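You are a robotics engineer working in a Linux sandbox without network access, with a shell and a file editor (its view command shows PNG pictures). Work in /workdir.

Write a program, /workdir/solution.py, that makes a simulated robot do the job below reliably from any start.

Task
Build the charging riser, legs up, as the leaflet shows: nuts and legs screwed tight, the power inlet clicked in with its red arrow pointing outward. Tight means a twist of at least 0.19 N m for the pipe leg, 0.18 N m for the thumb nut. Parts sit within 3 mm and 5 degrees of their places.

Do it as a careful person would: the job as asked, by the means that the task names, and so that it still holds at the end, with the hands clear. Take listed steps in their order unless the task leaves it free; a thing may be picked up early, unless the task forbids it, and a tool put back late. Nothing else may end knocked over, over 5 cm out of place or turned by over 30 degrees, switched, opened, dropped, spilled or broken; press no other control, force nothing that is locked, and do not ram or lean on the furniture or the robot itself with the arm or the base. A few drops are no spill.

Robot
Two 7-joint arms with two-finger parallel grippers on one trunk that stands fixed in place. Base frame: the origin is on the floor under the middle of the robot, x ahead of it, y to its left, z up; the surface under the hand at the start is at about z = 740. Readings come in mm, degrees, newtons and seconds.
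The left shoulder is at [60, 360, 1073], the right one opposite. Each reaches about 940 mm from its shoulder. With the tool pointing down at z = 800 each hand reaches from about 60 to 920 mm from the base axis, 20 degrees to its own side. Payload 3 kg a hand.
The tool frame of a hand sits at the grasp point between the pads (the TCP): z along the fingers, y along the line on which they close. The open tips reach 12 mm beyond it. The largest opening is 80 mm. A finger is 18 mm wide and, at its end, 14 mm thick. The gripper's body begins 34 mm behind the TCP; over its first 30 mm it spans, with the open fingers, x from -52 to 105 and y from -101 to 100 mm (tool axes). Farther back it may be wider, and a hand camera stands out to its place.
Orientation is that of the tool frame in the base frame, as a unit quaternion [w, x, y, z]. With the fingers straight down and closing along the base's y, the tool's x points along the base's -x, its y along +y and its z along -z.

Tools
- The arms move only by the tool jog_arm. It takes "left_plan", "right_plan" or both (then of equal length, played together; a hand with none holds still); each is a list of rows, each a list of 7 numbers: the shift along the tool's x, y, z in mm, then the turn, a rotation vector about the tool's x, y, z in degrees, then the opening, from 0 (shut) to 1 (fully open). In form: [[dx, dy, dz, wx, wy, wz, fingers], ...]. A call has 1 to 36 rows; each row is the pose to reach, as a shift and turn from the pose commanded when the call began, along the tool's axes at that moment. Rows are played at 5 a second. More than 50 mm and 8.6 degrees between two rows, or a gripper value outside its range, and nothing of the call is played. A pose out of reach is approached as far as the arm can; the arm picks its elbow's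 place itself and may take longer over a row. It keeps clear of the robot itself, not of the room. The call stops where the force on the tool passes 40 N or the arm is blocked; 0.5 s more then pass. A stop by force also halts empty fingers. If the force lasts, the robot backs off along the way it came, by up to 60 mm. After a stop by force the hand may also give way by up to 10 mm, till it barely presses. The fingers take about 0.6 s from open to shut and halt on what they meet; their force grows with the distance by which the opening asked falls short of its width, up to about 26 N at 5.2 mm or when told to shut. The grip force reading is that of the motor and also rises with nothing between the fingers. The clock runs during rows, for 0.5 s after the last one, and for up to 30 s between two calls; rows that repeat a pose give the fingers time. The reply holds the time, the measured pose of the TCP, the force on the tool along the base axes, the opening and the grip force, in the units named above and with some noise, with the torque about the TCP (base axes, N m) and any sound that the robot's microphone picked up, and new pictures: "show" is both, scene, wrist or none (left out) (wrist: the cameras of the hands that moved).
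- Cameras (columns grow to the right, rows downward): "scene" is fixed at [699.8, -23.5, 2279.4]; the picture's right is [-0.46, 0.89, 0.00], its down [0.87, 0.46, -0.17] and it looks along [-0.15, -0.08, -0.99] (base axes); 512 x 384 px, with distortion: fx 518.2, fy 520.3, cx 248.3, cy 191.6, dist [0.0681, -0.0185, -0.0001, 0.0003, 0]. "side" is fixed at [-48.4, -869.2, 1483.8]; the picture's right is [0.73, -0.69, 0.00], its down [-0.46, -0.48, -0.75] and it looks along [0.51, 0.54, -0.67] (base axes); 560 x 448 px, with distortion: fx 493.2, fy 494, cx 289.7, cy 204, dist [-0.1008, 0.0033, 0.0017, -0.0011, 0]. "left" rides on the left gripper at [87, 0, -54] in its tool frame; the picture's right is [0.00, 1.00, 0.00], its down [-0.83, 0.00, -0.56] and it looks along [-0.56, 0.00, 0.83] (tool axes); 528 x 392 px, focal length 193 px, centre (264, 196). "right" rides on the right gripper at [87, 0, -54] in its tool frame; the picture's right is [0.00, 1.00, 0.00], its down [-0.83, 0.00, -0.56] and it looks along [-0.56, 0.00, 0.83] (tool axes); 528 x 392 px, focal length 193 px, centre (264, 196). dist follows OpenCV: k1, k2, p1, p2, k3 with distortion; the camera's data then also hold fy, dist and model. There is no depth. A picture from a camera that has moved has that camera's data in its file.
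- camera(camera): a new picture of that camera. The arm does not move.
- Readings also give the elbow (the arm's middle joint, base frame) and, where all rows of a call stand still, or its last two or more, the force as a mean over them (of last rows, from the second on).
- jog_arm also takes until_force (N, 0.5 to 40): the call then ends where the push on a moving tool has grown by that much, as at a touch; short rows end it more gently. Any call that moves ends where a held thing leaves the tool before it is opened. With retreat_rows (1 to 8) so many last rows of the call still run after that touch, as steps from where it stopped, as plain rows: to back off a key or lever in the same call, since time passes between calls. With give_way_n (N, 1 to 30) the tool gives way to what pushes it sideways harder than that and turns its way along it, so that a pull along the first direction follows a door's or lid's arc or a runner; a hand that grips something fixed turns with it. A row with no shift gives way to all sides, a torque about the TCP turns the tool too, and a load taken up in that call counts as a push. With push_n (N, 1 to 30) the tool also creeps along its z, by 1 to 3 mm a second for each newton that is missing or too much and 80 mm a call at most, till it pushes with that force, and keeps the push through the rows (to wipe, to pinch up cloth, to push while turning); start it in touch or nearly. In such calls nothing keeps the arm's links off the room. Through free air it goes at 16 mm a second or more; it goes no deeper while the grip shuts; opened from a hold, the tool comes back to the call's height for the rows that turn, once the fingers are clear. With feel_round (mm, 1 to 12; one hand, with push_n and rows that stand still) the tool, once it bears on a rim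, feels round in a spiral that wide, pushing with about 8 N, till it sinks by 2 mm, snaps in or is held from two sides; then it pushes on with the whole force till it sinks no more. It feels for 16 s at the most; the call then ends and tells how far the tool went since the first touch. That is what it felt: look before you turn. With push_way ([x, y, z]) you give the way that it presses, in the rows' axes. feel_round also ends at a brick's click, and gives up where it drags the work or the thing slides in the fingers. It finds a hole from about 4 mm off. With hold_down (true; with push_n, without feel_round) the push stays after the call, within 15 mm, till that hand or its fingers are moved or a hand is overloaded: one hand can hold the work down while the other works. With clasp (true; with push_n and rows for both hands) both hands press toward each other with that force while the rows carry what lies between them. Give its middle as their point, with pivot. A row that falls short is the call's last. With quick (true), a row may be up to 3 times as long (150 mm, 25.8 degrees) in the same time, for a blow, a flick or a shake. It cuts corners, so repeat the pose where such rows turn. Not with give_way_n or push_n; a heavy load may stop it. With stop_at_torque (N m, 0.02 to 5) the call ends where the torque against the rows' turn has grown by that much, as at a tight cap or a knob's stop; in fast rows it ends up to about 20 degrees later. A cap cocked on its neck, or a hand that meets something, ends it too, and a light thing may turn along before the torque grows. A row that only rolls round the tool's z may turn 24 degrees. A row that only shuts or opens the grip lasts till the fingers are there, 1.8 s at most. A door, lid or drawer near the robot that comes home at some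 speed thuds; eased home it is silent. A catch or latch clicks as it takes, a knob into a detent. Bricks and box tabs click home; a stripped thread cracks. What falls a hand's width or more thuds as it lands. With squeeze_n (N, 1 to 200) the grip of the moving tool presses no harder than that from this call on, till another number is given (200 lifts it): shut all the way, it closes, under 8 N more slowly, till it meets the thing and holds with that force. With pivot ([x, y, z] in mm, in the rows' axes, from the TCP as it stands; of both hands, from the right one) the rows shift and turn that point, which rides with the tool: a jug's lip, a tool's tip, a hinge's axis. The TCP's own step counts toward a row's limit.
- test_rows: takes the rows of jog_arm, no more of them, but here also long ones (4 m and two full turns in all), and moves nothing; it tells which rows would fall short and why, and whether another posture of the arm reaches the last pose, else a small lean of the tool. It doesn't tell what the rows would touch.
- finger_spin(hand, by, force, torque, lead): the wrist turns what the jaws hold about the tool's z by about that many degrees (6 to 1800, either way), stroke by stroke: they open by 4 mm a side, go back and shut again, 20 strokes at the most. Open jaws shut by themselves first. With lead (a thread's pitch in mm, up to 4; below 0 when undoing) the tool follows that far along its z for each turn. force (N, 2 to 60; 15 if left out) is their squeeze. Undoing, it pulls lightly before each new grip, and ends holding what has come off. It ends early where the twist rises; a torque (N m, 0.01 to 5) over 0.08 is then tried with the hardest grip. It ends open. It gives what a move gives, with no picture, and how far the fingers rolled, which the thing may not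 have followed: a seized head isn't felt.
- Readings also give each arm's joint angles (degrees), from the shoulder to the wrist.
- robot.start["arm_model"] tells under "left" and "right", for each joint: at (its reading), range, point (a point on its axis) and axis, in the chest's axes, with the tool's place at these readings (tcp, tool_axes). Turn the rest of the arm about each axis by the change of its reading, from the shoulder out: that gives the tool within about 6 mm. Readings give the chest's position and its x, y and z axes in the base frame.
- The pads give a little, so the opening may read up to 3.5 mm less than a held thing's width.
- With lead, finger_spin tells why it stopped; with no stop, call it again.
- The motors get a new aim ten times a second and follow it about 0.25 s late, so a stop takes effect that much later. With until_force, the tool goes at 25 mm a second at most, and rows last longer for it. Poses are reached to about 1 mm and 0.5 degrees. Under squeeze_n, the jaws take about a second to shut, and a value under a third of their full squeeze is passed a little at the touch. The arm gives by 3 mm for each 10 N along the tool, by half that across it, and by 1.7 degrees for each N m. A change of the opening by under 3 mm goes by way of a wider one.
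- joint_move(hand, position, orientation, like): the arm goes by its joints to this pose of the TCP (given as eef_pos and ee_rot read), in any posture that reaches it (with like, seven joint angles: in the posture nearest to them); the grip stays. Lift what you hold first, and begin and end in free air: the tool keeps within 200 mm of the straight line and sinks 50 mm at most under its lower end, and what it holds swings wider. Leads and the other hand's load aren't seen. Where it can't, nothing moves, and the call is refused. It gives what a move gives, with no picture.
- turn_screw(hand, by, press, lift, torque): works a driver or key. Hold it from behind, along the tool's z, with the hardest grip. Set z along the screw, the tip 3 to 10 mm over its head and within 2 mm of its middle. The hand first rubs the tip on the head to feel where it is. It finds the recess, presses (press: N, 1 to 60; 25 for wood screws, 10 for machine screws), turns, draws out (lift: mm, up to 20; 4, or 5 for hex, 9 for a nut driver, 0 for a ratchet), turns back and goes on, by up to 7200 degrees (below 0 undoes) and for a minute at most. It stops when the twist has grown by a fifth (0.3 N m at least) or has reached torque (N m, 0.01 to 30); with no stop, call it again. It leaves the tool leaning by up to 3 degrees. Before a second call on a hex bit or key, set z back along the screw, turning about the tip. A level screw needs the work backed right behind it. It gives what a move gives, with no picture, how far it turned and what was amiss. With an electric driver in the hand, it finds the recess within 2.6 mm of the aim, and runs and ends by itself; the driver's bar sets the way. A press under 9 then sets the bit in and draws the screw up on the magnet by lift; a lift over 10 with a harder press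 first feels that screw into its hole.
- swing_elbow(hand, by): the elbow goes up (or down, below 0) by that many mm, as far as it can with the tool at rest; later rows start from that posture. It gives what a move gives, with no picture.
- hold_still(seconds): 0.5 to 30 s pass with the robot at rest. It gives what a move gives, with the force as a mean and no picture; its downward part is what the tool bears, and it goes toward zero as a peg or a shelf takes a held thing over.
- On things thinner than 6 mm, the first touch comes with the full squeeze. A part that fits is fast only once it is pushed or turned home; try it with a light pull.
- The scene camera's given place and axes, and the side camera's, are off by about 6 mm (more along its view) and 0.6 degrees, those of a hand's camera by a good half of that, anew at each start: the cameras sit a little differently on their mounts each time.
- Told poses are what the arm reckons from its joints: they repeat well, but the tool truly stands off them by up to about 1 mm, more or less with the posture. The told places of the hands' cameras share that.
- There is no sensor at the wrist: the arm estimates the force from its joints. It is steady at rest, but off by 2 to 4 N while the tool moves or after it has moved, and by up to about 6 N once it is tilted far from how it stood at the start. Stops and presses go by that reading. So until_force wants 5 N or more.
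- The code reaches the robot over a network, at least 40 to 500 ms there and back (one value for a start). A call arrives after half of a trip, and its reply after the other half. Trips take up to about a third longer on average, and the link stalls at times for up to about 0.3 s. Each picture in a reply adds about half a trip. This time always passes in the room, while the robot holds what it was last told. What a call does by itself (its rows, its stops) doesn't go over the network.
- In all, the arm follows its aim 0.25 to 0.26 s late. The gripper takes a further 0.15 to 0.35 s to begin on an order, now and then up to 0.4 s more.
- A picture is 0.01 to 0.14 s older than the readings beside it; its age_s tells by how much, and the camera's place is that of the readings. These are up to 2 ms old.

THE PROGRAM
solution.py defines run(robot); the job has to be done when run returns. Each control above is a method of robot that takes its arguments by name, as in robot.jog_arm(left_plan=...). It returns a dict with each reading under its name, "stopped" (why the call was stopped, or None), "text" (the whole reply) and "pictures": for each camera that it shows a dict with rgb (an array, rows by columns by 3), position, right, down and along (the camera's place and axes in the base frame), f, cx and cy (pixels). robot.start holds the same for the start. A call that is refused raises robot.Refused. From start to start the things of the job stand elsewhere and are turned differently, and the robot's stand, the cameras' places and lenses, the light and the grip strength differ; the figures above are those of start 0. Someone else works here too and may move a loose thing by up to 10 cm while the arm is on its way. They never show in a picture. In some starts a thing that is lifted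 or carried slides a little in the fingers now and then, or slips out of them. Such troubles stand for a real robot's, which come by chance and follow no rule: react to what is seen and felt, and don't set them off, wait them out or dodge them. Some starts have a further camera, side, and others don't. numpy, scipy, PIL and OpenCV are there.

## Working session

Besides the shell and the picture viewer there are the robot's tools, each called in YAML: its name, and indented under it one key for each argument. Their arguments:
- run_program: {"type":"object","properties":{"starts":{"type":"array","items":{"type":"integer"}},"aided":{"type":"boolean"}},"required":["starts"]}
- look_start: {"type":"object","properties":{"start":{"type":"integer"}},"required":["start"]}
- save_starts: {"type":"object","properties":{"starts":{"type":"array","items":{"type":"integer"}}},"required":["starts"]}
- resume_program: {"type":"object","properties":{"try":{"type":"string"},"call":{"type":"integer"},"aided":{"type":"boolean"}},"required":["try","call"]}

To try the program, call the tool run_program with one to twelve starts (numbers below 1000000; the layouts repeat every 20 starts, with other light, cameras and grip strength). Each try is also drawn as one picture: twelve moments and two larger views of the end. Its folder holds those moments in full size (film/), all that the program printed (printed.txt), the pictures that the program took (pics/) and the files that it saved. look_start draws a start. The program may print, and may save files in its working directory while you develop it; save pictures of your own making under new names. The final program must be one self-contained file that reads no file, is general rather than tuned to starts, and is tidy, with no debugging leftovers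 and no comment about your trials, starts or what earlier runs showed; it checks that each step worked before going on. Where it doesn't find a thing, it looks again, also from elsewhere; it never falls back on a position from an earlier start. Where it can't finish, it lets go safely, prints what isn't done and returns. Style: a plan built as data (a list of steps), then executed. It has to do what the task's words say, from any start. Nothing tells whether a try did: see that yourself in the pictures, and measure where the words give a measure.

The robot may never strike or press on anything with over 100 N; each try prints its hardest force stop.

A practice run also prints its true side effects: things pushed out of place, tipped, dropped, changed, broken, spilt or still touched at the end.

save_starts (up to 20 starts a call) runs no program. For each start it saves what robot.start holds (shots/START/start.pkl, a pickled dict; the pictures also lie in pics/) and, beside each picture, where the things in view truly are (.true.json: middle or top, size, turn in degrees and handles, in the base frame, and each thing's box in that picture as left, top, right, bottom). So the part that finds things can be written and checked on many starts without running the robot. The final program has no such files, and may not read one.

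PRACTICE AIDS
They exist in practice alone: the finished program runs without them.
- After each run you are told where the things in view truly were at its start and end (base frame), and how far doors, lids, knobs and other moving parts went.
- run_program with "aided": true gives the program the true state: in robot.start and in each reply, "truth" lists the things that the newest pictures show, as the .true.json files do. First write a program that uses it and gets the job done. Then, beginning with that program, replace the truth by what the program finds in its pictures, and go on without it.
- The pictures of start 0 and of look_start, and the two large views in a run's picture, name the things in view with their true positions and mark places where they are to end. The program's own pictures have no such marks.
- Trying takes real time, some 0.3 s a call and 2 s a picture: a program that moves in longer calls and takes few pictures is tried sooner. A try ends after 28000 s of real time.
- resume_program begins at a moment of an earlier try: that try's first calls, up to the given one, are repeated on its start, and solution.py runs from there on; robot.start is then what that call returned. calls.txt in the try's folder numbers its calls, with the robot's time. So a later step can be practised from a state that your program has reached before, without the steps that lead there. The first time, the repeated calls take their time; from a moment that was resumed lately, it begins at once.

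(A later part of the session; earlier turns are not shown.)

```bash
cd /workdir && cat src/f_work.py
```

```text
# ---------------------------------------------------------------- the work

HIGH, LOW = 110, 45     # heights over a grasp from which the hand looks at the part
TIGHT = 0.28            # N m: well above what the nuts and the legs need


@dataclass
class Grasp:
    arm: Arm
    part: Part
    hold: np.ndarray        # the tool's pose in the part's frame
    opening: float          # on the way down
    direct: bool            # whether it also reaches the seat
    cost: float

    @property
    def tool(self):
        return self.part.pose @ self.hold


def width_between(kind, hold):
    return kind.waist or np.ptp(kind.corners @ hold[:3, 1])


def holds(kind):
    """The ways to hold a standing part, each with its lean."""
    turns = {0: range(0, 360, 15), 180: (90, 270)}.get(kind.symmetry, range(0, 360, 90))
    for lean in (0, 12, -12, 24, -24, 36, -36):
        height = max(kind.grip, 13 * np.cos(np.radians(lean)) + 9 * np.sin(np.radians(abs(lean))) + 1)
        for turn in turns:
            yield abs(lean), pose_of(z=height if lean else kind.grip, rz=turn) @ pose_of(ry=lean) @ FINGERS_DOWN


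class Assembler:
    def __init__(self, robot):
        self.robot = robot
        self.arms = [Arm(robot, "left"), Arm(robot, "right")]
        self.arm = None     # the one at work; the other keeps out of its way
        self.bench = None

    # -------- moving about

    def body(self, arm, tool, *openings):
        """Points on the hand and the forearm with the tool at this pose."""
        points = apply(tool, np.vstack([HAND_SKIN, *[fingers_skin(opening) for opening in openings]]))
        joints = arm.linkage.posture(tool)
        return points if joints is None else np.vstack([points, arm.linkage.forearm_skin(joints)])

    def rest_pose(self, arm):
        x, y, _ = arm.linkage.shoulder
        return pose_of(x + 340, y + 230 * arm.outward, TABLE_HEIGHT + 310) @ FINGERS_DOWN

    def use(self, arm):
        """Makes this the arm at work."""
        for other in self.arms:
            if other is not arm and norm((other.pose - self.rest_pose(other))[:3, 3]) > 30:
                self.arm = other
                self.travel(self.rest_pose(other), 80)
        self.arm = arm

    def travel(self, goal, jaws=None):
        """Takes the hand up, across and down to the goal, no higher than the things on the way require."""
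        arm = self.arm
        here, there = arm.linkage.posture(arm.aim), arm.linkage.posture(goal)
        if there is None:
            raise Trouble(f"a place is beyond the {arm.side} arm's reach")
        here = arm.joints if here is None else here
        roll = (there[6] - here[6]) * arm.linkage.roll_sign
        height = max(arm.aim[2, 3], goal[2, 3])
        if self.bench:
            relief = self.bench.relief()
            for pose in line(arm.aim, goal, 12, roll)[:-1]:
                points = self.body(arm, pose, arm.opening, jaws or arm.opening)
                if arm.load:
                    points = np.vstack([points, apply(pose @ arm.load.pose, arm.load.kind.skin)])
                height = max(height, pose[2, 3] + 12 - relief.headroom(points, 12))
        twisted = abs(arm.joints - here).max() > 75
        if twisted:
            height = max(height + 50, TABLE_HEIGHT + 200)
        start, end = (raised(pose, height - pose[2, 3]) for pose in (arm.aim, goal))
        poses = line(arm.aim, start) + [start] if height > arm.aim[2, 3] + 1 else []
        if twisted and arm.linkage.reaches(end) and there[3] < 165:
            arm.follow(poses, jaws)
            arm.repose(end)
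            poses = line(arm.aim, end)
        else:
            poses += line(start, end, roll=roll) + [end]
        arm.follow(poses + (line(end, goal) + [goal] if height > goal[2, 3] + 0.1 else []), jaws)

    def look_from(self, goal):
        """A picture from the goal, or from as near it as the arm reaches."""
        for back in range(0, 300, 20):
            pose = pose_of(-back) @ goal
            if self.arm.linkage.reaches(pose):
                self.travel(pose, 80)
                break
        return self.arm.look()

    # -------- finding things

    def find_board(self):
        for ahead, aside in ((None, None), (480, 200), (400, 330), (620, 200)):
            for self.arm in self.arms if ahead else []:
                self.travel(pose_of(ahead, aside * self.arm.outward, TABLE_HEIGHT + 320) @ FINGERS_DOWN)
            views = [arm.look() for arm in self.arms]
            board, score = spot(BOARD.marks, views, pose_of(550, 0, TABLE_HEIGHT + BOARD_HEIGHT), 350, range(-90, 90, 3))
            if score > 0.25:
                return max((board, board @ pose_of(rz=180)), key=lambda pose: sum(
                    fit(BOARD, [view], pose, [X, Y, Z, RX, RY, RZ], reaches=(8, 4, 2, 1.5))[1] for view in views))
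        raise Trouble("the board is nowhere to be seen")

    def calibrate_camera(self, board):
        """Learns how the camera of the arm at work sits and how it shows the table. Returns the board's pose."""
        side, views = self.arm.outward, []
        for height, turn, tip, lean in ((160, 0, 0, -20), (100, -90, 0, -30), (100, -170, 0, 0), (110, -80, -30, 0)):
            place = board[:3, 3] + (-30, 55 * side, height)
            views.append(self.look_from(pose_of(*place, tip * side, lean) @ pose_of(rz=turn * side) @ FINGERS_DOWN))
        board, agreement = calibrate(views, board)
        note("calibrated", vector_of(board), agreement, vector_of(self.arm.camera.mount))  #DEV
        if agreement < 0.7:
            raise Trouble("the pictures of the board do not agree")
        around = grid(range(-200, 180, 10), range(-290, 291, 10), [-BOARD_HEIGHT])
        around = apply(board, around[(abs(around[:, :2]) > (135, 250)).any(1)])
        colours = [sample(view.rgb, view.pixels(around)[None])[0][view.shows(view.pixels(around))] for view in views]
        self.arm.camera.table_colour = np.median(np.vstack(colours), axis=0)
        return board

    def overviews(self, board, turn=0):
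        """Pictures of the side of the table that belongs to the arm at work."""
        side = self.arm.outward
        return [self.look_from(pose_of(*board[:3, 3] + (x, y * side, 220), rz=-turn * side) @ FINGERS_DOWN)
                for x, y in ((-120, 140), (90, 280), (140, 480), (-90, 460))]

    def survey(self):
        board, views = self.find_board(), []
        for arm in self.arms:
            self.use(arm)
            board = self.calibrate_camera(board)
            views += self.overviews(board)
        self.bench = Bench(board)
        self.bench.find_fixtures(views)
        for view in views:
            self.bench.notice(view)
        note("parts", *[f"\n   {p.kind.name} {vector_of(p.pose)[[0, 1, 2, 5]].round()} {p.score:.2f}" for p in sorted(self.bench.loose, key=lambda p: p.kind.name)])  #DEV

    def search(self, kind):
        """Looks over the whole table, from ever other sides, till a part of this kind is seen."""
        for turn, arm in itertools.product((0, 90, 170), sorted(self.arms, key=lambda arm: arm is not self.arm)):
            if any(part.kind is kind for part in self.bench.loose):
                return
            self.use(arm)
            for view in self.overviews(self.bench.board, turn):
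                self.bench.notice(view)
        if not any(part.kind is kind for part in self.bench.loose):
            raise Stuck(f"no {kind.name} is to be seen")

    # -------- planning

    def placings(self, arm, kind, hold, place, step=None):
        """The tool poses within reach that put a part, held like this, at the place."""
        period = kind.symmetry if step and kind.symmetry else 20
        tools = [place @ pose_of(rz=turn) @ hold for turn in range(0, 360, period)]
        return [tool for tool in tools if not (step and step.slots and abs(tool[:3, 1] @ place[:3, 0]) < 0.7)
                and arm.linkage.reaches(tool)]

    def grasps(self, part, step):
        """The best grasp that each arm has for the part."""
        kind, relief, seat = part.kind, self.bench.relief(without=part), self.bench.seat(step)
        for arm in self.arms:
            best, direct = None, {}
            for lean, hold in holds(kind):
                tool, width = part.pose @ hold, width_between(kind, hold)
                if (best and best.cost < lean + 30 * (not best.direct)) or not arm.linkage.reaches(tool):
                    continue
                room, opening = max((relief.elbow_room(self.body(arm, tool, width, width + gap)) + gap / 8, width + gap)
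                                    for gap in (18, 8))
                key = hold.tobytes() if kind.symmetry else lean
                if key not in direct:
                    direct[key] = not lean and bool(self.placings(arm, kind, hold, seat, step))
                wrist = abs(arm.linkage.posture(tool)[6] - WRIST_MIDDLE) / WRIST_SPAN
                cost = (lean + 30 * (not direct[key]) + 80 / room + 100 * (room < 2.5) + 3 * wrist ** 2
                        + 3 * (arm is not self.arm) + 60 * max(0, 0.55 - part.score) + 15 * part.failures
                        + norm((part.pose - seat)[:2, 3]) / 200 + 10 * (arm.linkage.posture(tool)[3] > 165))
                if not best or cost < best.cost:
                    best = Grasp(arm, part, hold, opening, direct[key], cost)
            if best:
                yield best

    def choose_grasp(self, step):
        self.search(step.kind)
        grasps = [grasp for part in self.bench.loose if part.kind is step.kind for grasp in self.grasps(part, step)]
        if not grasps:
            self.bench.loose = [part for part in self.bench.loose if part.kind is not step.kind]
            raise Trouble(f"no {step.kind.name} is within reach")
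        return min(grasps, key=lambda grasp: grasp.cost)

    # -------- picking up

    def look_at(self, grasp, height):
        """Looks at the part from over its grasp, and tells whether it still stands there."""
        part, bench = grasp.part, self.bench
        self.travel(raised(grasp.tool, height), grasp.opening)
        view = self.arm.look()
        if height == HIGH:
            bench.notice(view)
        pose, score = recognise(part.kind, view, [part.pose])
        note("look", part.kind.name, height, vector_of(inv(part.pose) @ pose), round(score, 2))  #DEV
        if score < 0.2:
            bench.loose.remove(part)
            if height != HIGH:
                bench.notice(self.look_from(raised(grasp.tool, HIGH)))
            raise Trouble(f"the {part.kind.name} is no longer where it was")
        part.pose = pose
        return view

    def pick_up(self, step):
        """Takes a part for the step into a hand, and tells whether that hand can seat it."""
        grasp = self.choose_grasp(step)
        arm, part, kind = grasp.arm, grasp.part, step.kind
        note("grasp", kind.name, arm.side, vector_of(grasp.tool @ FINGERS_DOWN), grasp.opening, grasp.direct, round(grasp.cost, 1))  #DEV
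        self.use(arm)
        part.failures += 1
        views = [self.look_at(grasp, height) for height in (HIGH, LOW)]
        free = [X, Y] + [RZ] * bool(kind.symmetry)
        pose, agreement = fit(kind.shape, views, part.pose, free + [Z])
        note("height", vector_of(inv(part.pose) @ pose), round(agreement, 2))  #DEV
        if abs((pose - part.pose)[2, 3]) > 3.5 and pose[2, 3] > self.bench.table and agreement > 0.6:
            part.pose = pose
        arm.play(line(arm.aim, raised(grasp.tool, 25)))
        if arm.feel_toward(grasp.tool):
            if arm.pose[2, 3] > grasp.tool[2, 3] + 5:
                raise Trouble(f"the fingers met something beside the {kind.name}")
            arm.move(raised(arm.aim, 1))
        arm.set_jaws(0)
        if abs(arm.opening + 1 - width_between(kind, grasp.hold)) > 3.5:
            raise Trouble(f"the fingers did not close on the {kind.name}")
        self.bench.loose.remove(part)
        pose = arm.pose @ inv(grasp.hold)
        pose, score = recognise(kind, arm.look(), [pose_of(*pose[:2, 3], part.pose[2, 3], rz=yaw_of(pose))], 3)
        arm.load = Part(kind, inv(arm.pose) @ pose)
        note("gripped", vector_of(arm.load.pose @ grasp.hold), round(score, 2))  #DEV
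        self.draw_out()
        return grasp.direct

    def draw_out(self):
        """Slides a part out from under whatever overhangs it, and lifts it."""
        arm, relief = self.arm, self.bench.relief()
        top = apply(arm.pose @ arm.load.pose, arm.load.kind.skin)
        top[:, 2] = top[:, 2].max()
        if arm.load.kind.height < BATTEN_HEIGHT and relief.headroom(top, 2) < 0:
            points = np.vstack([top - (0, 0, arm.load.kind.height - 2), self.body(arm, arm.pose, arm.opening)])
            shifts = np.vstack([ring(distance, 1, 16) for distance in (12, 20, 28, 36, 44)])
            shift = max(shifts, key=lambda shift: min(4, relief.elbow_room(points + shift)))
            arm.move(pose_of(*shift) @ arm.aim, stride=6)
        arm.move(raised(arm.aim, 30), stride=20)

    # -------- putting down

    def check_load(self):
        """Looks how the part sits in the fingers now, and tells whether it has slid."""
        arm, view = self.arm, self.arm.look()
        shape, pose = arm.load.kind.shape, arm.pose @ arm.load.pose
        _, guess = view.match(shape, pose, 10)
        seen, agreement = fit(shape, [view], guess, [X, Y, Z, RY], arm.pose)
        flat, flat_agreement = fit(shape, [view], pose, [X, Y], arm.pose)
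        note("load", vector_of(inv(arm.pose) @ seen @ inv(arm.load.pose)), round(agreement, 2), vector_of(inv(arm.pose) @ flat @ inv(arm.load.pose))[:2], round(flat_agreement, 2))  #DEV
        if agreement > flat_agreement + 0.15 or norm((flat - pose)[:3, 3]) > 1.2:
            note("SLID")  #DEV
            arm.load.pose = inv(arm.pose) @ seen
        return view

    def let_go(self, pose, gap=14):
        """Opens the fingers round the part, which stays at this pose, and rises."""
        arm = self.arm
        part, arm.load = Part(arm.load.kind, pose), None
        arm.set_jaws(arm.opening + gap)
        arm.move(raised(arm.aim, LOW + 10), stride=20)
        return part

    def set_down(self, step=None):
        """Stands the held part on the table, if possible where an arm that reaches the step's seat can take it."""
        arm, kind, relief = self.arm, self.arm.load.kind, self.bench.relief()
        upright = pose_of(z=kind.grip) @ FINGERS_DOWN
        takers = [other for other in self.arms if step and self.placings(other, kind, upright, self.bench.seat(step))]

        def cost(spot):
            place, room = spot
            elbows = [other.linkage.posture(pose_of(*place) @ upright) for other in takers[:1] * (arm not in takers) + [arm]]
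            awkward = sum(500 if joints is None else 3 * max(0, abs(joints[3] - 115) - 45) for joints in elbows)
            return awkward + 3000 / min(room, 45) + norm(place - arm.pose[:3, 3]) / 10

        for place, _ in sorted(self.bench.free_spots(kind), key=cost)[:40]:
            tools = self.placings(arm, kind, inv(arm.load.pose), pose_of(*place))
            rooms = [relief.elbow_room(self.body(arm, raised(tool, 3), arm.opening, arm.opening + 14))
                     - self.roll_to(tool) / 100 for tool in tools]
            if tools and max(rooms) > 8:
                target = tools[np.argmax(rooms)] @ arm.load.pose
                break
        else:
            raise Stuck(f"there is no room to set the {kind.name} down")
        note("set down", vector_of(target))  #DEV
        self.travel(raised(target, 18) @ inv(arm.load.pose))
        self.check_load()
        arm.play(line(arm.aim, raised(target, 8) @ inv(arm.load.pose)))
        arm.feel_toward(raised(target, -4) @ inv(arm.load.pose))
        self.bench.record(self.let_go(target))

    def roll_to(self, tool):
        return abs(self.arm.linkage.posture(tool)[6] - self.arm.joints[6])

    # -------- seating

    def gap(self, step):
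        """How high the held part stands over its seat."""
        return (self.arm.pose @ self.arm.load.pose - self.bench.seat(step))[2, 3]

    def lower_in(self, step):
        """Lines the held part up with its seat and lowers it as far as it slides freely."""
        arm, bench = self.arm, self.bench
        tools, relief = self.placings(arm, step.kind, inv(arm.load.pose), bench.seat(step), step), bench.relief()
        if not tools:
            raise Trouble(f"the seat is out of reach with the {step.kind.name} held like this")
        tool = max(tools, key=lambda tool: relief.elbow_room(self.body(arm, tool)) - self.roll_to(tool) / 100)
        turn = inv(bench.seat(step)) @ tool @ arm.load.pose

        def tool_at(height):
            return raised(bench.seat(step), height) @ turn @ inv(arm.load.pose)

        self.travel(tool_at(step.entry + 16))
        for _ in range(3):
            bench.follow_board(self.check_load())
            arm.move(tool_at(step.entry + 3))
            lag = pose_of(*0.5 * (arm.aim - arm.pose)[:2, 3])
            arm.play([lag @ arm.aim])
            arm.feel_toward(lag @ tool_at(step.rest - 4))
            note("touch gap", round(self.gap(step), 1), "rest", step.rest, "entry", step.entry)  #DEV
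            if self.gap(step) > (step.rest + step.entry) / 2:
                arm.play([arm.aim] * 3, push_n=10, feel_round=4)
                note("FELT gap", round(self.gap(step), 1), (inv(bench.seat(step)) @ arm.pose @ arm.load.pose)[:2, 3])  #DEV
                arm.feel_toward(raised(arm.aim, min(-1, step.rest - 3 - self.gap(step))))
            if self.gap(step) < step.rest + 2.5:
                return
            arm.move(raised(arm.aim, step.entry + 16 - self.gap(step)), stride=10)
        raise Trouble(f"the {step.kind.name} does not go into its seat")

    def screw_tight(self, step):
        """Turns the held part stroke by stroke, till it has twice withstood the tightening torque."""
        arm, stops, turned = self.arm, 0, 0
        load, arm.load, width = arm.load, None, arm.opening
        top, axis = arm.pose[2, 3], self.bench.seat(step)[:2, 3]
        try:
            while turned < 360 * step.rest / step.pitch + 1100:
                if turned or arm.wrist_room(1) < 60:
                    arm.set_jaws(width + 8)
                    arm.play(rolls(arm.aim, arm.wrist_room(-1)))
                angle, before = arm.wrist_room(1), arm.pose
                height = top - min(step.rest, step.pitch * (turned + angle) / 360)
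                start = raised(arm.aim, height - arm.aim[2, 3])
                stopped = arm.play([arm.aim, start] + rolls(start, angle), 0, stop_at_torque=TIGHT)
                angle = wrapped(yaw_of(inv(before) @ arm.pose) - 150) + 150
                turned += max(angle, 1)
                note("stroke", round(angle), round(turned), stopped, (arm.pose[:2, 3] - axis))  #DEV
                stops = stops + 1 if stopped else 0
                if stops >= 2 and angle < 60:
                    return
            raise Trouble(f"the {step.kind.name} does not come tight")
        finally:
            arm.load = load

    def is_seated(self, step, view):
        seat = self.bench.seat(step)
        pose, agreement = fit(step.kind.shape, [view], seat, [X, Y] + [RZ] * bool(step.kind.symmetry))
        high, high_agreement = fit(step.kind.shape, [view], seat, [Z], reaches=(6, 3, 1.5))
        share = view.colour_share(step.kind, seat)
        note("seated?", vector_of(inv(seat) @ pose)[[0, 1, 5]], round(agreement, 2), "z %.1f %.2f" % ((high - seat)[2, 3], high_agreement), "colour %.2f" % share, "match %.2f" % view.match(step.kind.shape, seat, 2)[0])  #DEV
        return True

    def seat(self, step):
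        arm = self.arm
        self.lower_in(step)
        if step.push:
            arm.play([arm.aim] * (5 + int(step.rest)), push_n=step.push)
            note("pushed gap", round(self.gap(step), 1))  #DEV
        if step.pitch:
            self.screw_tight(step)
        part = self.let_go(self.bench.seat(step), 8 if step.slots else 14)
        view = arm.look()
        self.bench.follow_board(view)
        if not self.is_seated(step, view):
            raise Trouble(f"the {step.kind.name} is not in its seat")
        self.bench.fitted.append(part)

    # -------- carrying out the plan

    def recover(self):
        """Frees the hand after some trouble, and looks round from above."""
        arm = self.arm
        arm.set_jaws(arm.jaws)
        if arm.load and arm.opening > 8:
            arm.move(raised(arm.aim, 40), stride=10)
            self.set_down()
            return
        arm.load = None
        if arm.jaws < arm.opening - 5:
            arm.set_jaws(arm.opening + 8)
        arm.move(raised(arm.aim, 40), stride=15)
        self.bench.notice(self.look_from(raised(arm.aim, max(0, self.bench.table + 190 - arm.aim[2, 3]))))

    def carry_out(self, step):
        for _ in range(10):
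            try:
                if self.pick_up(step):
                    return self.seat(step)
                self.set_down(step)
            except Stuck:
                raise
            except Trouble as trouble:
                print(f"{step.kind.name}: {trouble}; trying again")
                note("TROUBLE", trouble)  #DEV
                self.recover()
        raise Stuck(f"the {step.kind.name} could not be fitted")

    def withdraw(self):
        if self.arm and self.arm.load:
            self.recover()
        self.use(None)


def run(robot):
    assembler, done = Assembler(robot), 0
    try:
        assembler.survey()
        for step in PLAN:
            note("STEP", done, step.kind.name, step.seat)  #DEV
            assembler.carry_out(step)
            done += 1
    except Trouble as trouble:
        print(f"Stopped: {trouble}. Not fitted: {', '.join(step.kind.name for step in PLAN[done:])}.")
    else:
        print("The riser is built.")
    try:
        assembler.withdraw()
    except Trouble as trouble:
        print(f"The hands could not be withdrawn: {trouble}.")
```

```bash
cd /workdir && ls runs | tail -20; ls runs/009_start20; cut -c1-230 runs/009_start20/trace.txt | sed -n '50,260p'
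```

```text
004_start0
005_start0
006_start0
007_start0
008_start22
008_start24
008_start27
008_start30
008_start34
008_start35
008_start37
008_start39
009_start20
009_start21
009_start22
009_start23
009_start24
009_start27
009_start35
009_start39
calls.txt
film
film.png
pics
printed.txt
solution.py
trace.txt
views.pkl
   foam pad [ 738. -554.  740.   36.] 0.92 
   foam pad [ 519. -631.  740.   47.] 0.91 
   foot glide [386. 148. 740.   0.] 0.85 
   foot glide [567. 131. 740.   0.] 0.84 
   foot glide [359. 218. 740.   0.] 0.81 
   foot glide [611. 386. 740.   0.] 0.86 
   pipe leg [505. 269. 760.   0.] 0.76 
   pipe leg [583. 263. 760.   0.] 0.71 
   pipe leg [660. 254. 760.   0.] 0.74 
   pipe leg [427. 278. 760.   0.] 0.70 
   power inlet [ 653. -500.  740. -145.] 0.75 
   thumb nut [745.  84. 740.   0.] 0.66 
   thumb nut [440. 395. 740.   0.] 0.73
## STEP 0 coil unit (0, -33, -23)
## grasp coil unit right [ 352.02 -654.85  757.84    0.     -0.     26.74] 67.8 True 6.3
39 78.1 r jog n=9 351.2 -654.3 867.8 y26.9 t0.5 F -1 -1 -2 tw-0.08 o68.0 j -28 1 -17 154 2 26 -74
40 view 18 look_at
## look coil unit 110 [-0.    0.01  0.    0.    0.   -0.02] 0.85
41 81.5 r jog n=5 349.9 -654.9 802.5 y26.8 t0.5 F -2 0 -2 tw0.00 o68.0 j -33 14 -10 152 11 15 -80
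42 view 19 look_at
## look coil unit 45 [-0.47 -0.21  0.    0.    0.   -0.06] 0.81
## height [ 1.15  0.07 -1.39  0.    0.    0.01] 0.99
43 82.7 r jog n=1 350.1 -654.6 782.5 y26.8 t0.5 F -1 0 -2 tw0.00 o68.0 j -35 17 -8 152 13 12 -82
44 84.5 r jog n=6 until=8 349.9 -654.7 757.9 y26.8 t0.4 F 0 -1 0 tw0.05 o68.0 j -38 22 -5 150 15 8 -84
45 86.3 r jog n=1 350.0 -655.0 758.0 y26.9 t0.2 F 0 -1 -1 tw-0.04 o49.3 j -37 22 -5 150 15 8 -84
46 view 20 pick_up
## gripped [ 0.01 -0.07  0.16  0.22  0.05 -0.32] 0.4
47 87.8 r jog n=3 349.9 -654.8 787.7 y26.9 t0.2 F -1 0 -2 tw-0.20 o49.3 j -34 16 -9 152 12 12 -81
48 92.0 r jog n=17 522.3 -163.6 805.5 y83.7 t0.6 F -1 1 -2 tw-0.09 o49.3 j 8 22 13 136 -11 23 -53
49 view 21 check_load
## load [-0.89  0.64  0.14  0.   -1.28 -0.  ] 0.81 [-0.35  0.6 ] 0.69
## board [ 0.03 -0.21  0.47  0.    0.   -0.04] 0.73
50 93.3 r jog n=2 522.2 -163.3 792.8 y83.7 t0.6 F -1 -1 -2 tw-0.07 o49.3 j 9 24 12 136 -12 22 -52
51 94.2 r jog n=1 522.9 -164.8 792.6 y83.7 t0.7 F -1 1 -2 tw-0.08 o49.3 j 9 24 12 136 -12 22 -52
52 96.6 r jog n=7 until=8 522.7 -164.6 764.6 y83.7 t0.5 F 1 0 -2 tw-0.02 o49.3 j 10 28 10 134 -14 18 -51 stopped in row 7 (right hand): TOUCH; 
## touch gap -0.9 rest 0 entry 23
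53 97.8 r jog n=1 522.7 -164.6 764.5 y83.7 t0.5 F 1 -1 -2 tw-0.01 o57.3 j 10 28 10 134 -14 18 -51
54 99.3 r jog n=4 522.4 -164.8 819.6 y83.7 t0.6 F 0 0 -1 tw-0.07 o57.3 j 7 20 14 136 -10 25 -54
55 view 22 seat
## board [-0.35  0.13 -0.24  0.    0.    0.01] 0.98
## seated? [-0.21  0.68 -0.23] 0.55 z 0.6 0.51 colour 0.93 match 0.44
## STEP 1 coil unit (0, 33, -23)
## grasp coil unit right [ 331.56 -377.84  757.84    0.     -0.     48.12] 67.8 True 15.3
56 103.8 r jog n=11 331.2 -377.1 868.0 y48.3 t0.1 F -1 2 -1 tw-0.06 o67.3 j -54 -42 71 174 65 44 -94
57 view 23 look_at
## look coil unit 110 [-0.    0.01  0.    0.    0.   -0.02] 0.77
58 107.1 r jog n=5 331.3 -377.4 803.4 y47.8 t0.1 F -2 0 -1 tw-0.04 o67.3 j -82 -25 102 169 80 25 -105
59 view 24 look_at
## look coil unit 45 [-0.16  0.18  0.    0.    0.   -0.16] 0.81
## height [ 0.73 -0.04 -0.98  0.    0.    0.02] 0.97
60 108.3 r jog n=1 330.8 -377.8 782.6 y47.8 t0.1 F -1 -1 -1 tw0.11 o67.3 j -93 -28 114 167 88 26 -112
61 110.2 r jog n=6 until=8 330.7 -377.0 758.1 y47.8 t0.1 F -1 -1 0 tw0.02 o67.3 j -100 -35 123 164 98 29 -118
62 112.0 r jog n=1 330.7 -377.0 758.1 y47.8 t0.2 F -1 -1 0 tw0.00 o49.3 j -100 -35 123 164 98 29 -118
63 view 25 pick_up
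## gripped [ 0.64 -0.56  0.26  0.06  0.15 -0.08] 0.39
64 113.5 r jog n=3 330.8 -376.9 788.0 y47.8 t0.1 F -2 1 -3 tw-0.16 o49.3 j -91 -26 112 168 86 24 -110
65 115.3 r jog n=5 330.7 -376.9 940.4 y47.8 t0.4 F 0 -1 -3 tw-0.11 o49.3 j -48 -60 57 172 54 64 -89
66 118.4 r joi  529.8 -98.2 940.1 y83.8 t0.3 F -1 0 -1 tw0.04 o49.3 j 26 8 3 129 0 43 -54
67 120.2 r jog n=6 528.6 -98.6 804.4 y83.7 t0.3 F 1 -1 -2 tw-0.05 o49.3 j 28 25 1 129 0 25 -55
68 view 26 check_load
## load [-1.6   1.04  1.13  0.    0.52  0.  ] 0.93 [0.   0.11] 0.8
## board [ 0.09 -0.04 -0.06  0.    0.   -0.04] 0.88
69 121.6 r jog n=2 528.3 -98.7 791.0 y83.7 t0.3 F 1 1 -2 tw-0.11 o49.3 j 28 27 1 129 0 24 -55
70 122.5 r jog n=1 528.4 -98.7 791.0 y83.7 t0.3 F 1 1 -2 tw-0.12 o49.3 j 28 27 1 129 0 24 -55
71 123.7 r jog n=7 until=8 529.1 -97.8 788.0 y83.7 t0.3 F 0 0 -1 tw-0.26 o49.3 j 28 28 1 129 0 23 -55 stopped in row 3 (right hand): TOUCH; 
## touch gap 22.7 rest 0 entry 23
72 142.3 r jog n=3 push_=10 feel_=4 527.5 -98.8 764.6 y84.7 t0.3 F 1 -7 7 tw-0.19 o49.3 j 28 31 1 128 -2 21 -54 the right tool went since the first touch: [-1.9, -0.3, -0.5]
## FELT gap -0.7 [-1.59 -0.82]
73 143.2 r jog n=1 until=8 527.4 -98.8 764.6 y84.7 t0.3 F -2 -8 12 tw-0.20 o49.3 j 28 31 1 128 -2 21 -54
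74 145.5 r jog n=1 527.1 -98.8 764.6 y84.7 t0.3 F -1 0 -1 tw-0.13 o57.3 j 28 31 1 128 -2 21 -54
75 147.0 r jog n=4 524.7 -96.6 813.8 y85.2 t0.3 F -1 -1 -4 tw-0.20 o57.3 j 27 24 2 130 -2 27 -54
76 view 27 seat
## board [-2.33 -0.31  0.26  0.    0.    0.53] 0.94
## seated? [-0.46 -0.07 -0.15] 0.58 z -7.0 0.63 colour 0.93 match 0.41
## STEP 2 foam pad (0, -33, -8)
## grasp foam pad right [ 737.64 -553.73  754.84    0.     -0.     35.79] 67.0 True 5.8
77 151.9 r jog n=18 739.5 -549.6 856.7 y36.4 t0.7 F -1 0 -2 tw-0.03 o67.3 j -5 43 -13 88 11 51 -58
78 view 28 look_at
## look foam pad 110 [-0.   -0.    0.    0.    0.    0.02] 0.93
79 154.8 r jog n=5 735.3 -550.2 792.2 y36.4 t0.6 F -1 -1 -1 tw-0.08 o67.3 j -6 49 -12 88 12 45 -59
80 view 29 look_at
## look foam pad 45 [-5.46 -6.16  0.    0.    0.   -0.  ] 0.0
81 156.7 r jog n=5 735.8 -549.8 857.5 y36.4 t0.6 F -1 -1 -2 tw-0.13 o80.1 j -4 43 -14 89 12 50 -59
82 view 30 look_from
## TROUBLE the foam pad is no longer where it was
83 158.8 r jog n=1 735.8 -549.8 857.4 y36.4 t0.6 F 0 -1 -2 tw-0.15 o80.1 j -4 43 -14 89 12 50 -59
84 160.3 r jog n=4 736.3 -549.6 897.8 y36.4 t0.6 F -3 2 -2 tw-0.09 o80.1 j -4 39 -14 89 11 54 -58
85 161.8 r jog n=4 736.3 -549.3 923.1 y36.4 t0.6 F -1 0 -4 tw-0.14 o80.1 j -4 37 -15 88 10 57 -58
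86 view 31 look_from
## grasp foam pad right [ 517.49 -631.34  754.84    0.     -0.     47.05] 67.0 True 6.1
87 165.9 r jog n=10 519.1 -629.2 859.3 y47.3 t0.4 F -2 0 -2 tw-0.11 o67.0 j -13 18 -17 131 9 32 -84
88 view 32 look_at
## look foam pad 110 [-0.    0.    0.    0.    0.   -0.02] 0.93
89 168.9 r jog n=5 519.5 -629.8 794.5 y46.8 t0.4 F -1 0 -1 tw0.05 o67.0 j -14 28 -15 129 16 25 -88
90 view 33 look_at
## look foam pad 45 [ 0.44 -0.43  0.    0.    0.    0.01] 0.95
## height [-0.68  0.06  0.72  0.    0.    0.02] 0.92
91 170.0 r jog n=1 519.8 -628.7 773.8 y46.8 t0.4 F -1 0 -1 tw-0.04 o67.0 j -15 30 -13 128 17 23 -89
92 172.1 r jog n=6 until=8 519.7 -629.2 752.6 y46.8 t0.3 F -1 2 0 tw-0.00 o67.0 j -17 34 -12 127 18 21 -90 stopped in row 6 (right hand): TOUCH; 
93 173.2 r jog n=2 519.8 -629.1 753.5 y46.8 t0.4 F 0 2 0 tw-0.04 o67.0 j -16 33 -12 127 18 21 -90
94 174.9 r jog n=1 519.7 -629.1 753.4 y46.8 t0.4 F 0 2 0 tw-0.05 o48.3 j -16 33 -12 127 18 21 -90
95 view 34 pick_up
## gripped [ 3.47  0.07 -1.43  0.35 -0.22  0.  ] 0.6
96 176.5 r jog n=3 519.6 -629.2 783.4 y46.8 t0.4 F -1 1 -1 tw-0.15 o48.3 j -15 29 -13 129 16 24 -88
97 180.4 r jog n=16 520.0 -160.8 799.1 y84.6 t0.7 F -1 -1 0 tw-0.09 o48.3 j 23 22 0 136 0 22 -61
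98 view 35 check_load
## load [-1.38  0.16  1.02  0.    0.15 -0.  ] 0.95 [-0.05 -0.03] 0.95
## board [ 0.24  0.21 -0.18  0.    0.    0.04] 0.76
99 181.8 r jog n=2 520.0 -161.2 785.6 y84.6 t0.7 F -1 -1 0 tw-0.02 o48.3 j 23 25 0 135 -1 21 -61
100 182.6 r jog n=1 520.0 -161.1 785.7 y84.6 t0.7 F -2 -1 0 tw-0.01 o48.3 j 23 25 0 135 -1 21 -61
101 184.3 r jog n=4 until=8 521.5 -161.2 775.5 y84.6 t0.7 F -1 0 0 tw-0.03 o48.3 j 23 26 0 135 -1 20 -61 stopped in row 4 (right hand): TOUCH; 
## touch gap -0.1 rest 0 entry 8
102 185.8 r jog n=1 521.1 -161.1 775.5 y84.6 t0.7 F 0 0 0 tw-0.06 o56.3 j 23 26 0 135 -1 20 -61
103 187.3 r jog n=4 520.4 -161.7 829.7 y84.6 t0.7 F 0 -1 -4 tw-0.11 o56.3 j 22 18 1 136 -1 26 -61
104 view 36 seat
## board [-0.24 -0.16 -0.17  0.    0.   -0.06] 0.99
## seated? [-1.04  0.62 -0.02] 0.81 z 5.0 0.59 colour 1.00 match 0.78
## STEP 3 foam pad (0, 33, -8)
## grasp foam pad right [ 764.01 -601.66  754.84    0.     -0.     36.54] 67.0 True 6.4
105 191.5 r jog n=15 762.9 -602.2 863.4 y36.5 t0.0 F -2 1 -4 tw-0.05 o67.3 j -9 50 -14 75 13 56 -62
106 view 37 look_at
## look foam pad 110 [-0.   -0.    0.    0.    0.   -0.01] 0.94
107 194.4 r jog n=5 762.3 -602.6 798.9 y36.5 t0.1 F 0 0 -2 tw0.03 o67.3 j -10 56 -12 74 13 51 -62
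108 view 38 look_at
## look foam pad 45 [ 0.24  0.12  0.    0.    0.   -0.2 ] 0.92
## height [-0.36 -0.03  0.39  0.    0.    0.06] 0.98
109 195.7 r jog n=1 763.1 -602.7 778.4 y36.5 t0.1 F 0 0 -1 tw-0.05 o67.3 j -10 58 -12 73 13 50 -62
110 197.6 r jog n=6 until=8 763.0 -602.1 753.1 y36.5 t0.1 F 0 0 -1 tw0.04 o67.3 j -11 61 -11 71 13 49 -62
111 199.6 r jog n=1 763.0 -602.1 753.2 y36.5 t0.1 F 0 0 -1 tw0.02 o48.3 j -11 61 -11 71 13 49 -62
112 view 39 pick_up
## gripped [-0.28  0.   -1.64  0.11  0.04  0.05] 0.56
113 201.1 r jog n=3 763.1 -602.1 783.2 y36.5 t0.0 F -1 2 -1 tw-0.08 o48.3 j -11 58 -12 73 13 50 -62
114 206.0 r jog n=21 526.3 -99.3 799.0 y84.5 t0.2 F -2 2 -2 tw-0.02 o48.3 j 26 26 2 130 -2 25 -54
115 view 40 check_load
## load [-0.61  0.07  0.45 -0.    1.21  0.  ] 0.93 [0.25 0.15] 0.95
## board [0.17 0.3  0.33 0.   0.   0.05] 0.88
116 207.4 r jog n=2 526.5 -98.9 786.8 y84.4 t0.2 F -2 0 0 tw-0.03 o48.3 j 26 28 2 129 -2 23 -54
117 208.3 r jog n=1 526.6 -98.9 786.8 y84.4 t0.2 F -2 0 0 tw-0.04 o48.3 j 26 28 2 129 -2 23 -54
118 209.7 r jog n=4 until=8 527.5 -99.0 774.7 y84.4 t0.1 F -3 -1 7 tw0.10 o48.3 j 27 30 2 128 -2 22 -54
## touch gap -0.9 rest 0 entry 8
119 211.7 r jog n=1 527.7 -99.0 774.8 y84.4 t0.2 F -1 0 -1 tw0.09 o56.3 j 26 30 2 128 -2 22 -54
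120 213.2 r jog n=4 527.0 -98.9 826.6 y84.4 t0.2 F 0 0 -1 tw-0.12 o56.3 j 26 22 3 130 -2 28 -54
121 view 41 seat
## board [ 0.22 -0.05 -0.14  0.    0.   -0.04] 0.99
## seated? [ 0.33  0.79 -0.24] 0.69 z 1.6 0.25 colour 1.00 match 0.73
## STEP 4 power inlet (-78.45, 0, -13.2)
## grasp power inlet right [ 650.28 -501.23  768.84    0.     -0.     34.28] 52.0 True 5.7
122 217.3 r jog n=14 649.4 -501.8 877.7 y34.2 t0.5 F 1 2 -1 tw-0.08 o52.4 j 0 26 -14 115 10 41 -54
123 view 42 look_at
## look power inlet 110 [-0.    0.    0.    0.    0.   -0.04] 0.8
124 220.1 r jog n=5 650.0 -500.7 812.7 y34.2 t0.3 F -1 0 -2 tw-0.11 o52.4 j -1 33 -12 114 12 34 -56
125 view 43 look_at
## look power inlet 45 [-0.06  0.26  0.    0.    0.    0.54] 0.84
## height [ 0.33 -0.08  0.5   0.    0.   -0.22] 0.97
126 221.3 r jog n=1 650.5 -500.8 792.7 y34.7 t0.4 F 1 -1 0 tw-0.18 o52.4 j -2 36 -11 113 13 32 -57
127 223.1 r jog n=6 until=8 649.5 -500.6 767.7 y34.7 t0.4 F -1 2 -1 tw0.02 o52.4 j -3 39 -10 112 14 30 -57
128 225.1 r jog n=1 649.5 -500.6 767.7 y34.7 t0.4 F -1 1 -2 tw0.01 o33.5 j -3 39 -10 112 14 30 -57
129 view 44 pick_up
## gripped [-0.95  0.05 -1.14  0.29  0.21  0.01] 0.42
130 226.7 r jog n=3 649.7 -500.7 798.0 y34.7 t0.4 F 0 1 -1 tw-0.18 o33.5 j -2 35 -11 114 12 33 -56
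131 232.0 r jog n=22 446.2 -124.2 813.5 y174.6 t0.5 F -1 0 -1 tw0.02 o33.5 j 10 16 19 145 -15 20 -132
132 view 45 check_load
## load [-2.63  0.08  1.37  0.    4.03 -0.  ] 0.92 [-0.36 -0.03] 0.72
## SLID
## board [-0.18 -0.28 -0.26  0.    0.    0.09] 0.83
133 233.3 r jog n=2 449.2 -124.4 801.8 y174.6 t4.4 F -1 0 -2 tw-0.00 o33.5 j 8 19 21 143 -11 23 -136
134 234.2 r jog n=1 449.2 -124.4 801.8 y174.6 t4.4 F 0 0 -2 tw-0.00 o33.5 j 8 19 21 143 -11 23 -136
135 235.4 r jog n=4 until=8 450.1 -124.7 798.7 y174.6 t4.4 F -1 0 -2 tw-0.05 o33.5 j 8 20 20 142 -12 23 -136 stopped in row 3 (right hand): TOUCH; 
## touch gap 13.0 rest 4 entry 13.2
136 238.3 r jog n=3 push_=10 feel_=4 447.2 -124.4 784.6 y174.5 t3.0 F -1 2 0 tw-0.06 o33.5 j 10 22 18 143 -15 20 -133 the right tool went since the first touch: [-2.4, 0.0, -13.4] heard: snap stopped in row 3 (right hand): it sank
## FELT gap -1.2 [-1.81 -0.05]
137 239.1 r jog n=1 until=8 447.2 -124.4 784.6 y174.5 t3.0 F -5 2 2 tw-0.07 o33.5 j 10 22 18 143 -15 20 -133
138 241.6 r jog n=9 push_=18 447.2 -124.3 784.6 y174.4 t3.1 F -7 -2 18 tw-0.05 o33.5 j 10 22 18 143 -15 20 -133
## pushed gap -1.2
139 243.7 r jog n=1 447.1 -124.4 784.5 y174.4 t2.9 F 0 1 -1 tw0.05 o47.4 j 10 22 18 143 -15 19 -133
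140 245.2 r jog n=4 447.4 -123.8 832.6 y174.5 t3.2 F -1 0 -2 tw-0.04 o47.4 j 6 14 24 144 -9 26 -138
141 view 46 seat
## board [ 0.15  0.21  0.08  0.    0.   -0.07] 0.75
## seated? [-0.49 -0.05 -0.23] 0.79 z 0.4 0.76 colour 0.88 match 0.55
## STEP 5 cover plate (0, 0, 0.5)
## grasp cover plate right [ 509.53 -434.87  763.34   -0.     -0.     -6.1 ] 72.00000000000003 True 5.3
142 251.3 r jog n=25 511.4 -434.4 866.4 y-6.0 t0.7 F -1 1 -3 tw-0.11 o72.4 j -7 7 -2 145 0 28 -3
143 view 47 look_at
## look cover plate 110 [ 0.  0.  0.  0.  0. -0.] 0.84
144 254.0 r jog n=5 511.0 -435.0 801.6 y-5.8 t0.7 F 0 1 0 tw-0.02 o72.4 j -7 18 -2 144 1 18 -4
145 view 48 look_at
## look cover plate 45 [ 0.08 -0.23  0.    0.    0.    0.08] 0.85
## height [-0.01 -0.05 -0.33  0.    0.   -0.01] 0.88
146 255.2 r jog n=1 510.4 -434.4 781.8 y-5.8 t0.7 F -1 0 1 tw0.01 o72.4 j -7 21 -2 144 1 16 -4
147 257.1 r jog n=6 until=8 510.3 -434.9 756.3 y-5.8 t0.7 F 0 -1 0 tw0.03 o72.4 j -8 26 -2 143 1 12 -4
148 258.8 r jog n=1 510.4 -434.9 756.4 y-5.8 t0.6 F 0 -1 -1 tw-0.02 o53.7 j -8 26 -2 143 1 12 -4
149 view 49 pick_up
## gripped [ 1.91 -0.21 -6.93 -0.37 -0.44 -0.02] 0.36
150 260.4 r jog n=3 511.0 -434.5 786.3 y-5.8 t0.7 F 0 0 -3 tw-0.12 o53.7 j -7 20 -2 144 1 16 -4
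151 264.3 r jog n=16 524.2 -129.8 799.8 y84.4 t0.5 F -1 1 -1 tw0.09 o53.7 j 6 26 18 132 -20 25 -44
152 view 50 check_load
## load [-0.07  0.22  0.46  0.    0.04  0.  ] 0.75 [0.01 0.04] 0.54
## SLID
## board [-0.11 -0.31  0.31  0.    0.    0.03] 0.38
153 265.7 r jog n=2 524.6 -130.3 787.3 y84.8 t0.5 F 0 1 -2 tw0.02 o53.7 j 7 28 17 132 -21 24 -44
154 266.5 r jog n=1 524.6 -130.3 787.3 y84.8 t0.5 F -1 1 -2 tw-0.00 o53.7 j 7 28 17 132 -21 24 -44
155 267.9 r jog n=6 until=8 524.9 -130.2 783.5 y84.8 t0.5 F 0 0 -1 tw0.15 o53.7 j 7 28 17 131 -21 23 -43 stopped in row 3 (right hand): TOUCH; 
## touch gap 7.7 rest 0 entry 16.5
156 269.4 r jog n=4 523.7 -130.4 807.7 y84.8 t0.5 F -1 0 -4 tw-0.11 o53.7 j 6 24 19 132 -19 26 -45
157 view 51 check_load
## load [-0.05  0.02  0.12 -0.   -0.04 -0.  ] 0.74 [-0.03 -0.02] 0.77
## board [-0.08 -0.34  0.    0.    0.   -0.  ] 0.38
158 270.7 r jog n=2 523.7 -130.4 795.4 y84.3 t0.8 F -1 1 -2 tw0.05 o53.7 j 7 26 17 132 -21 24 -43
159 271.6 r jog n=1 523.7 -130.4 795.4 y84.3 t0.8 F -1 1 -3 tw0.05 o53.7 j 7 26 17 132 -21 24 -43
160 273.3 r jog n=6 until=8 524.4 -130.1 783.6 y84.3 t0.6 F 0 0 1 tw0.18 o53.7 j 8 28 16 132 -22 23 -42 stopped in row 5 (right hand): TOUCH; 
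## touch gap 7.8 rest 0 entry 16.5
```

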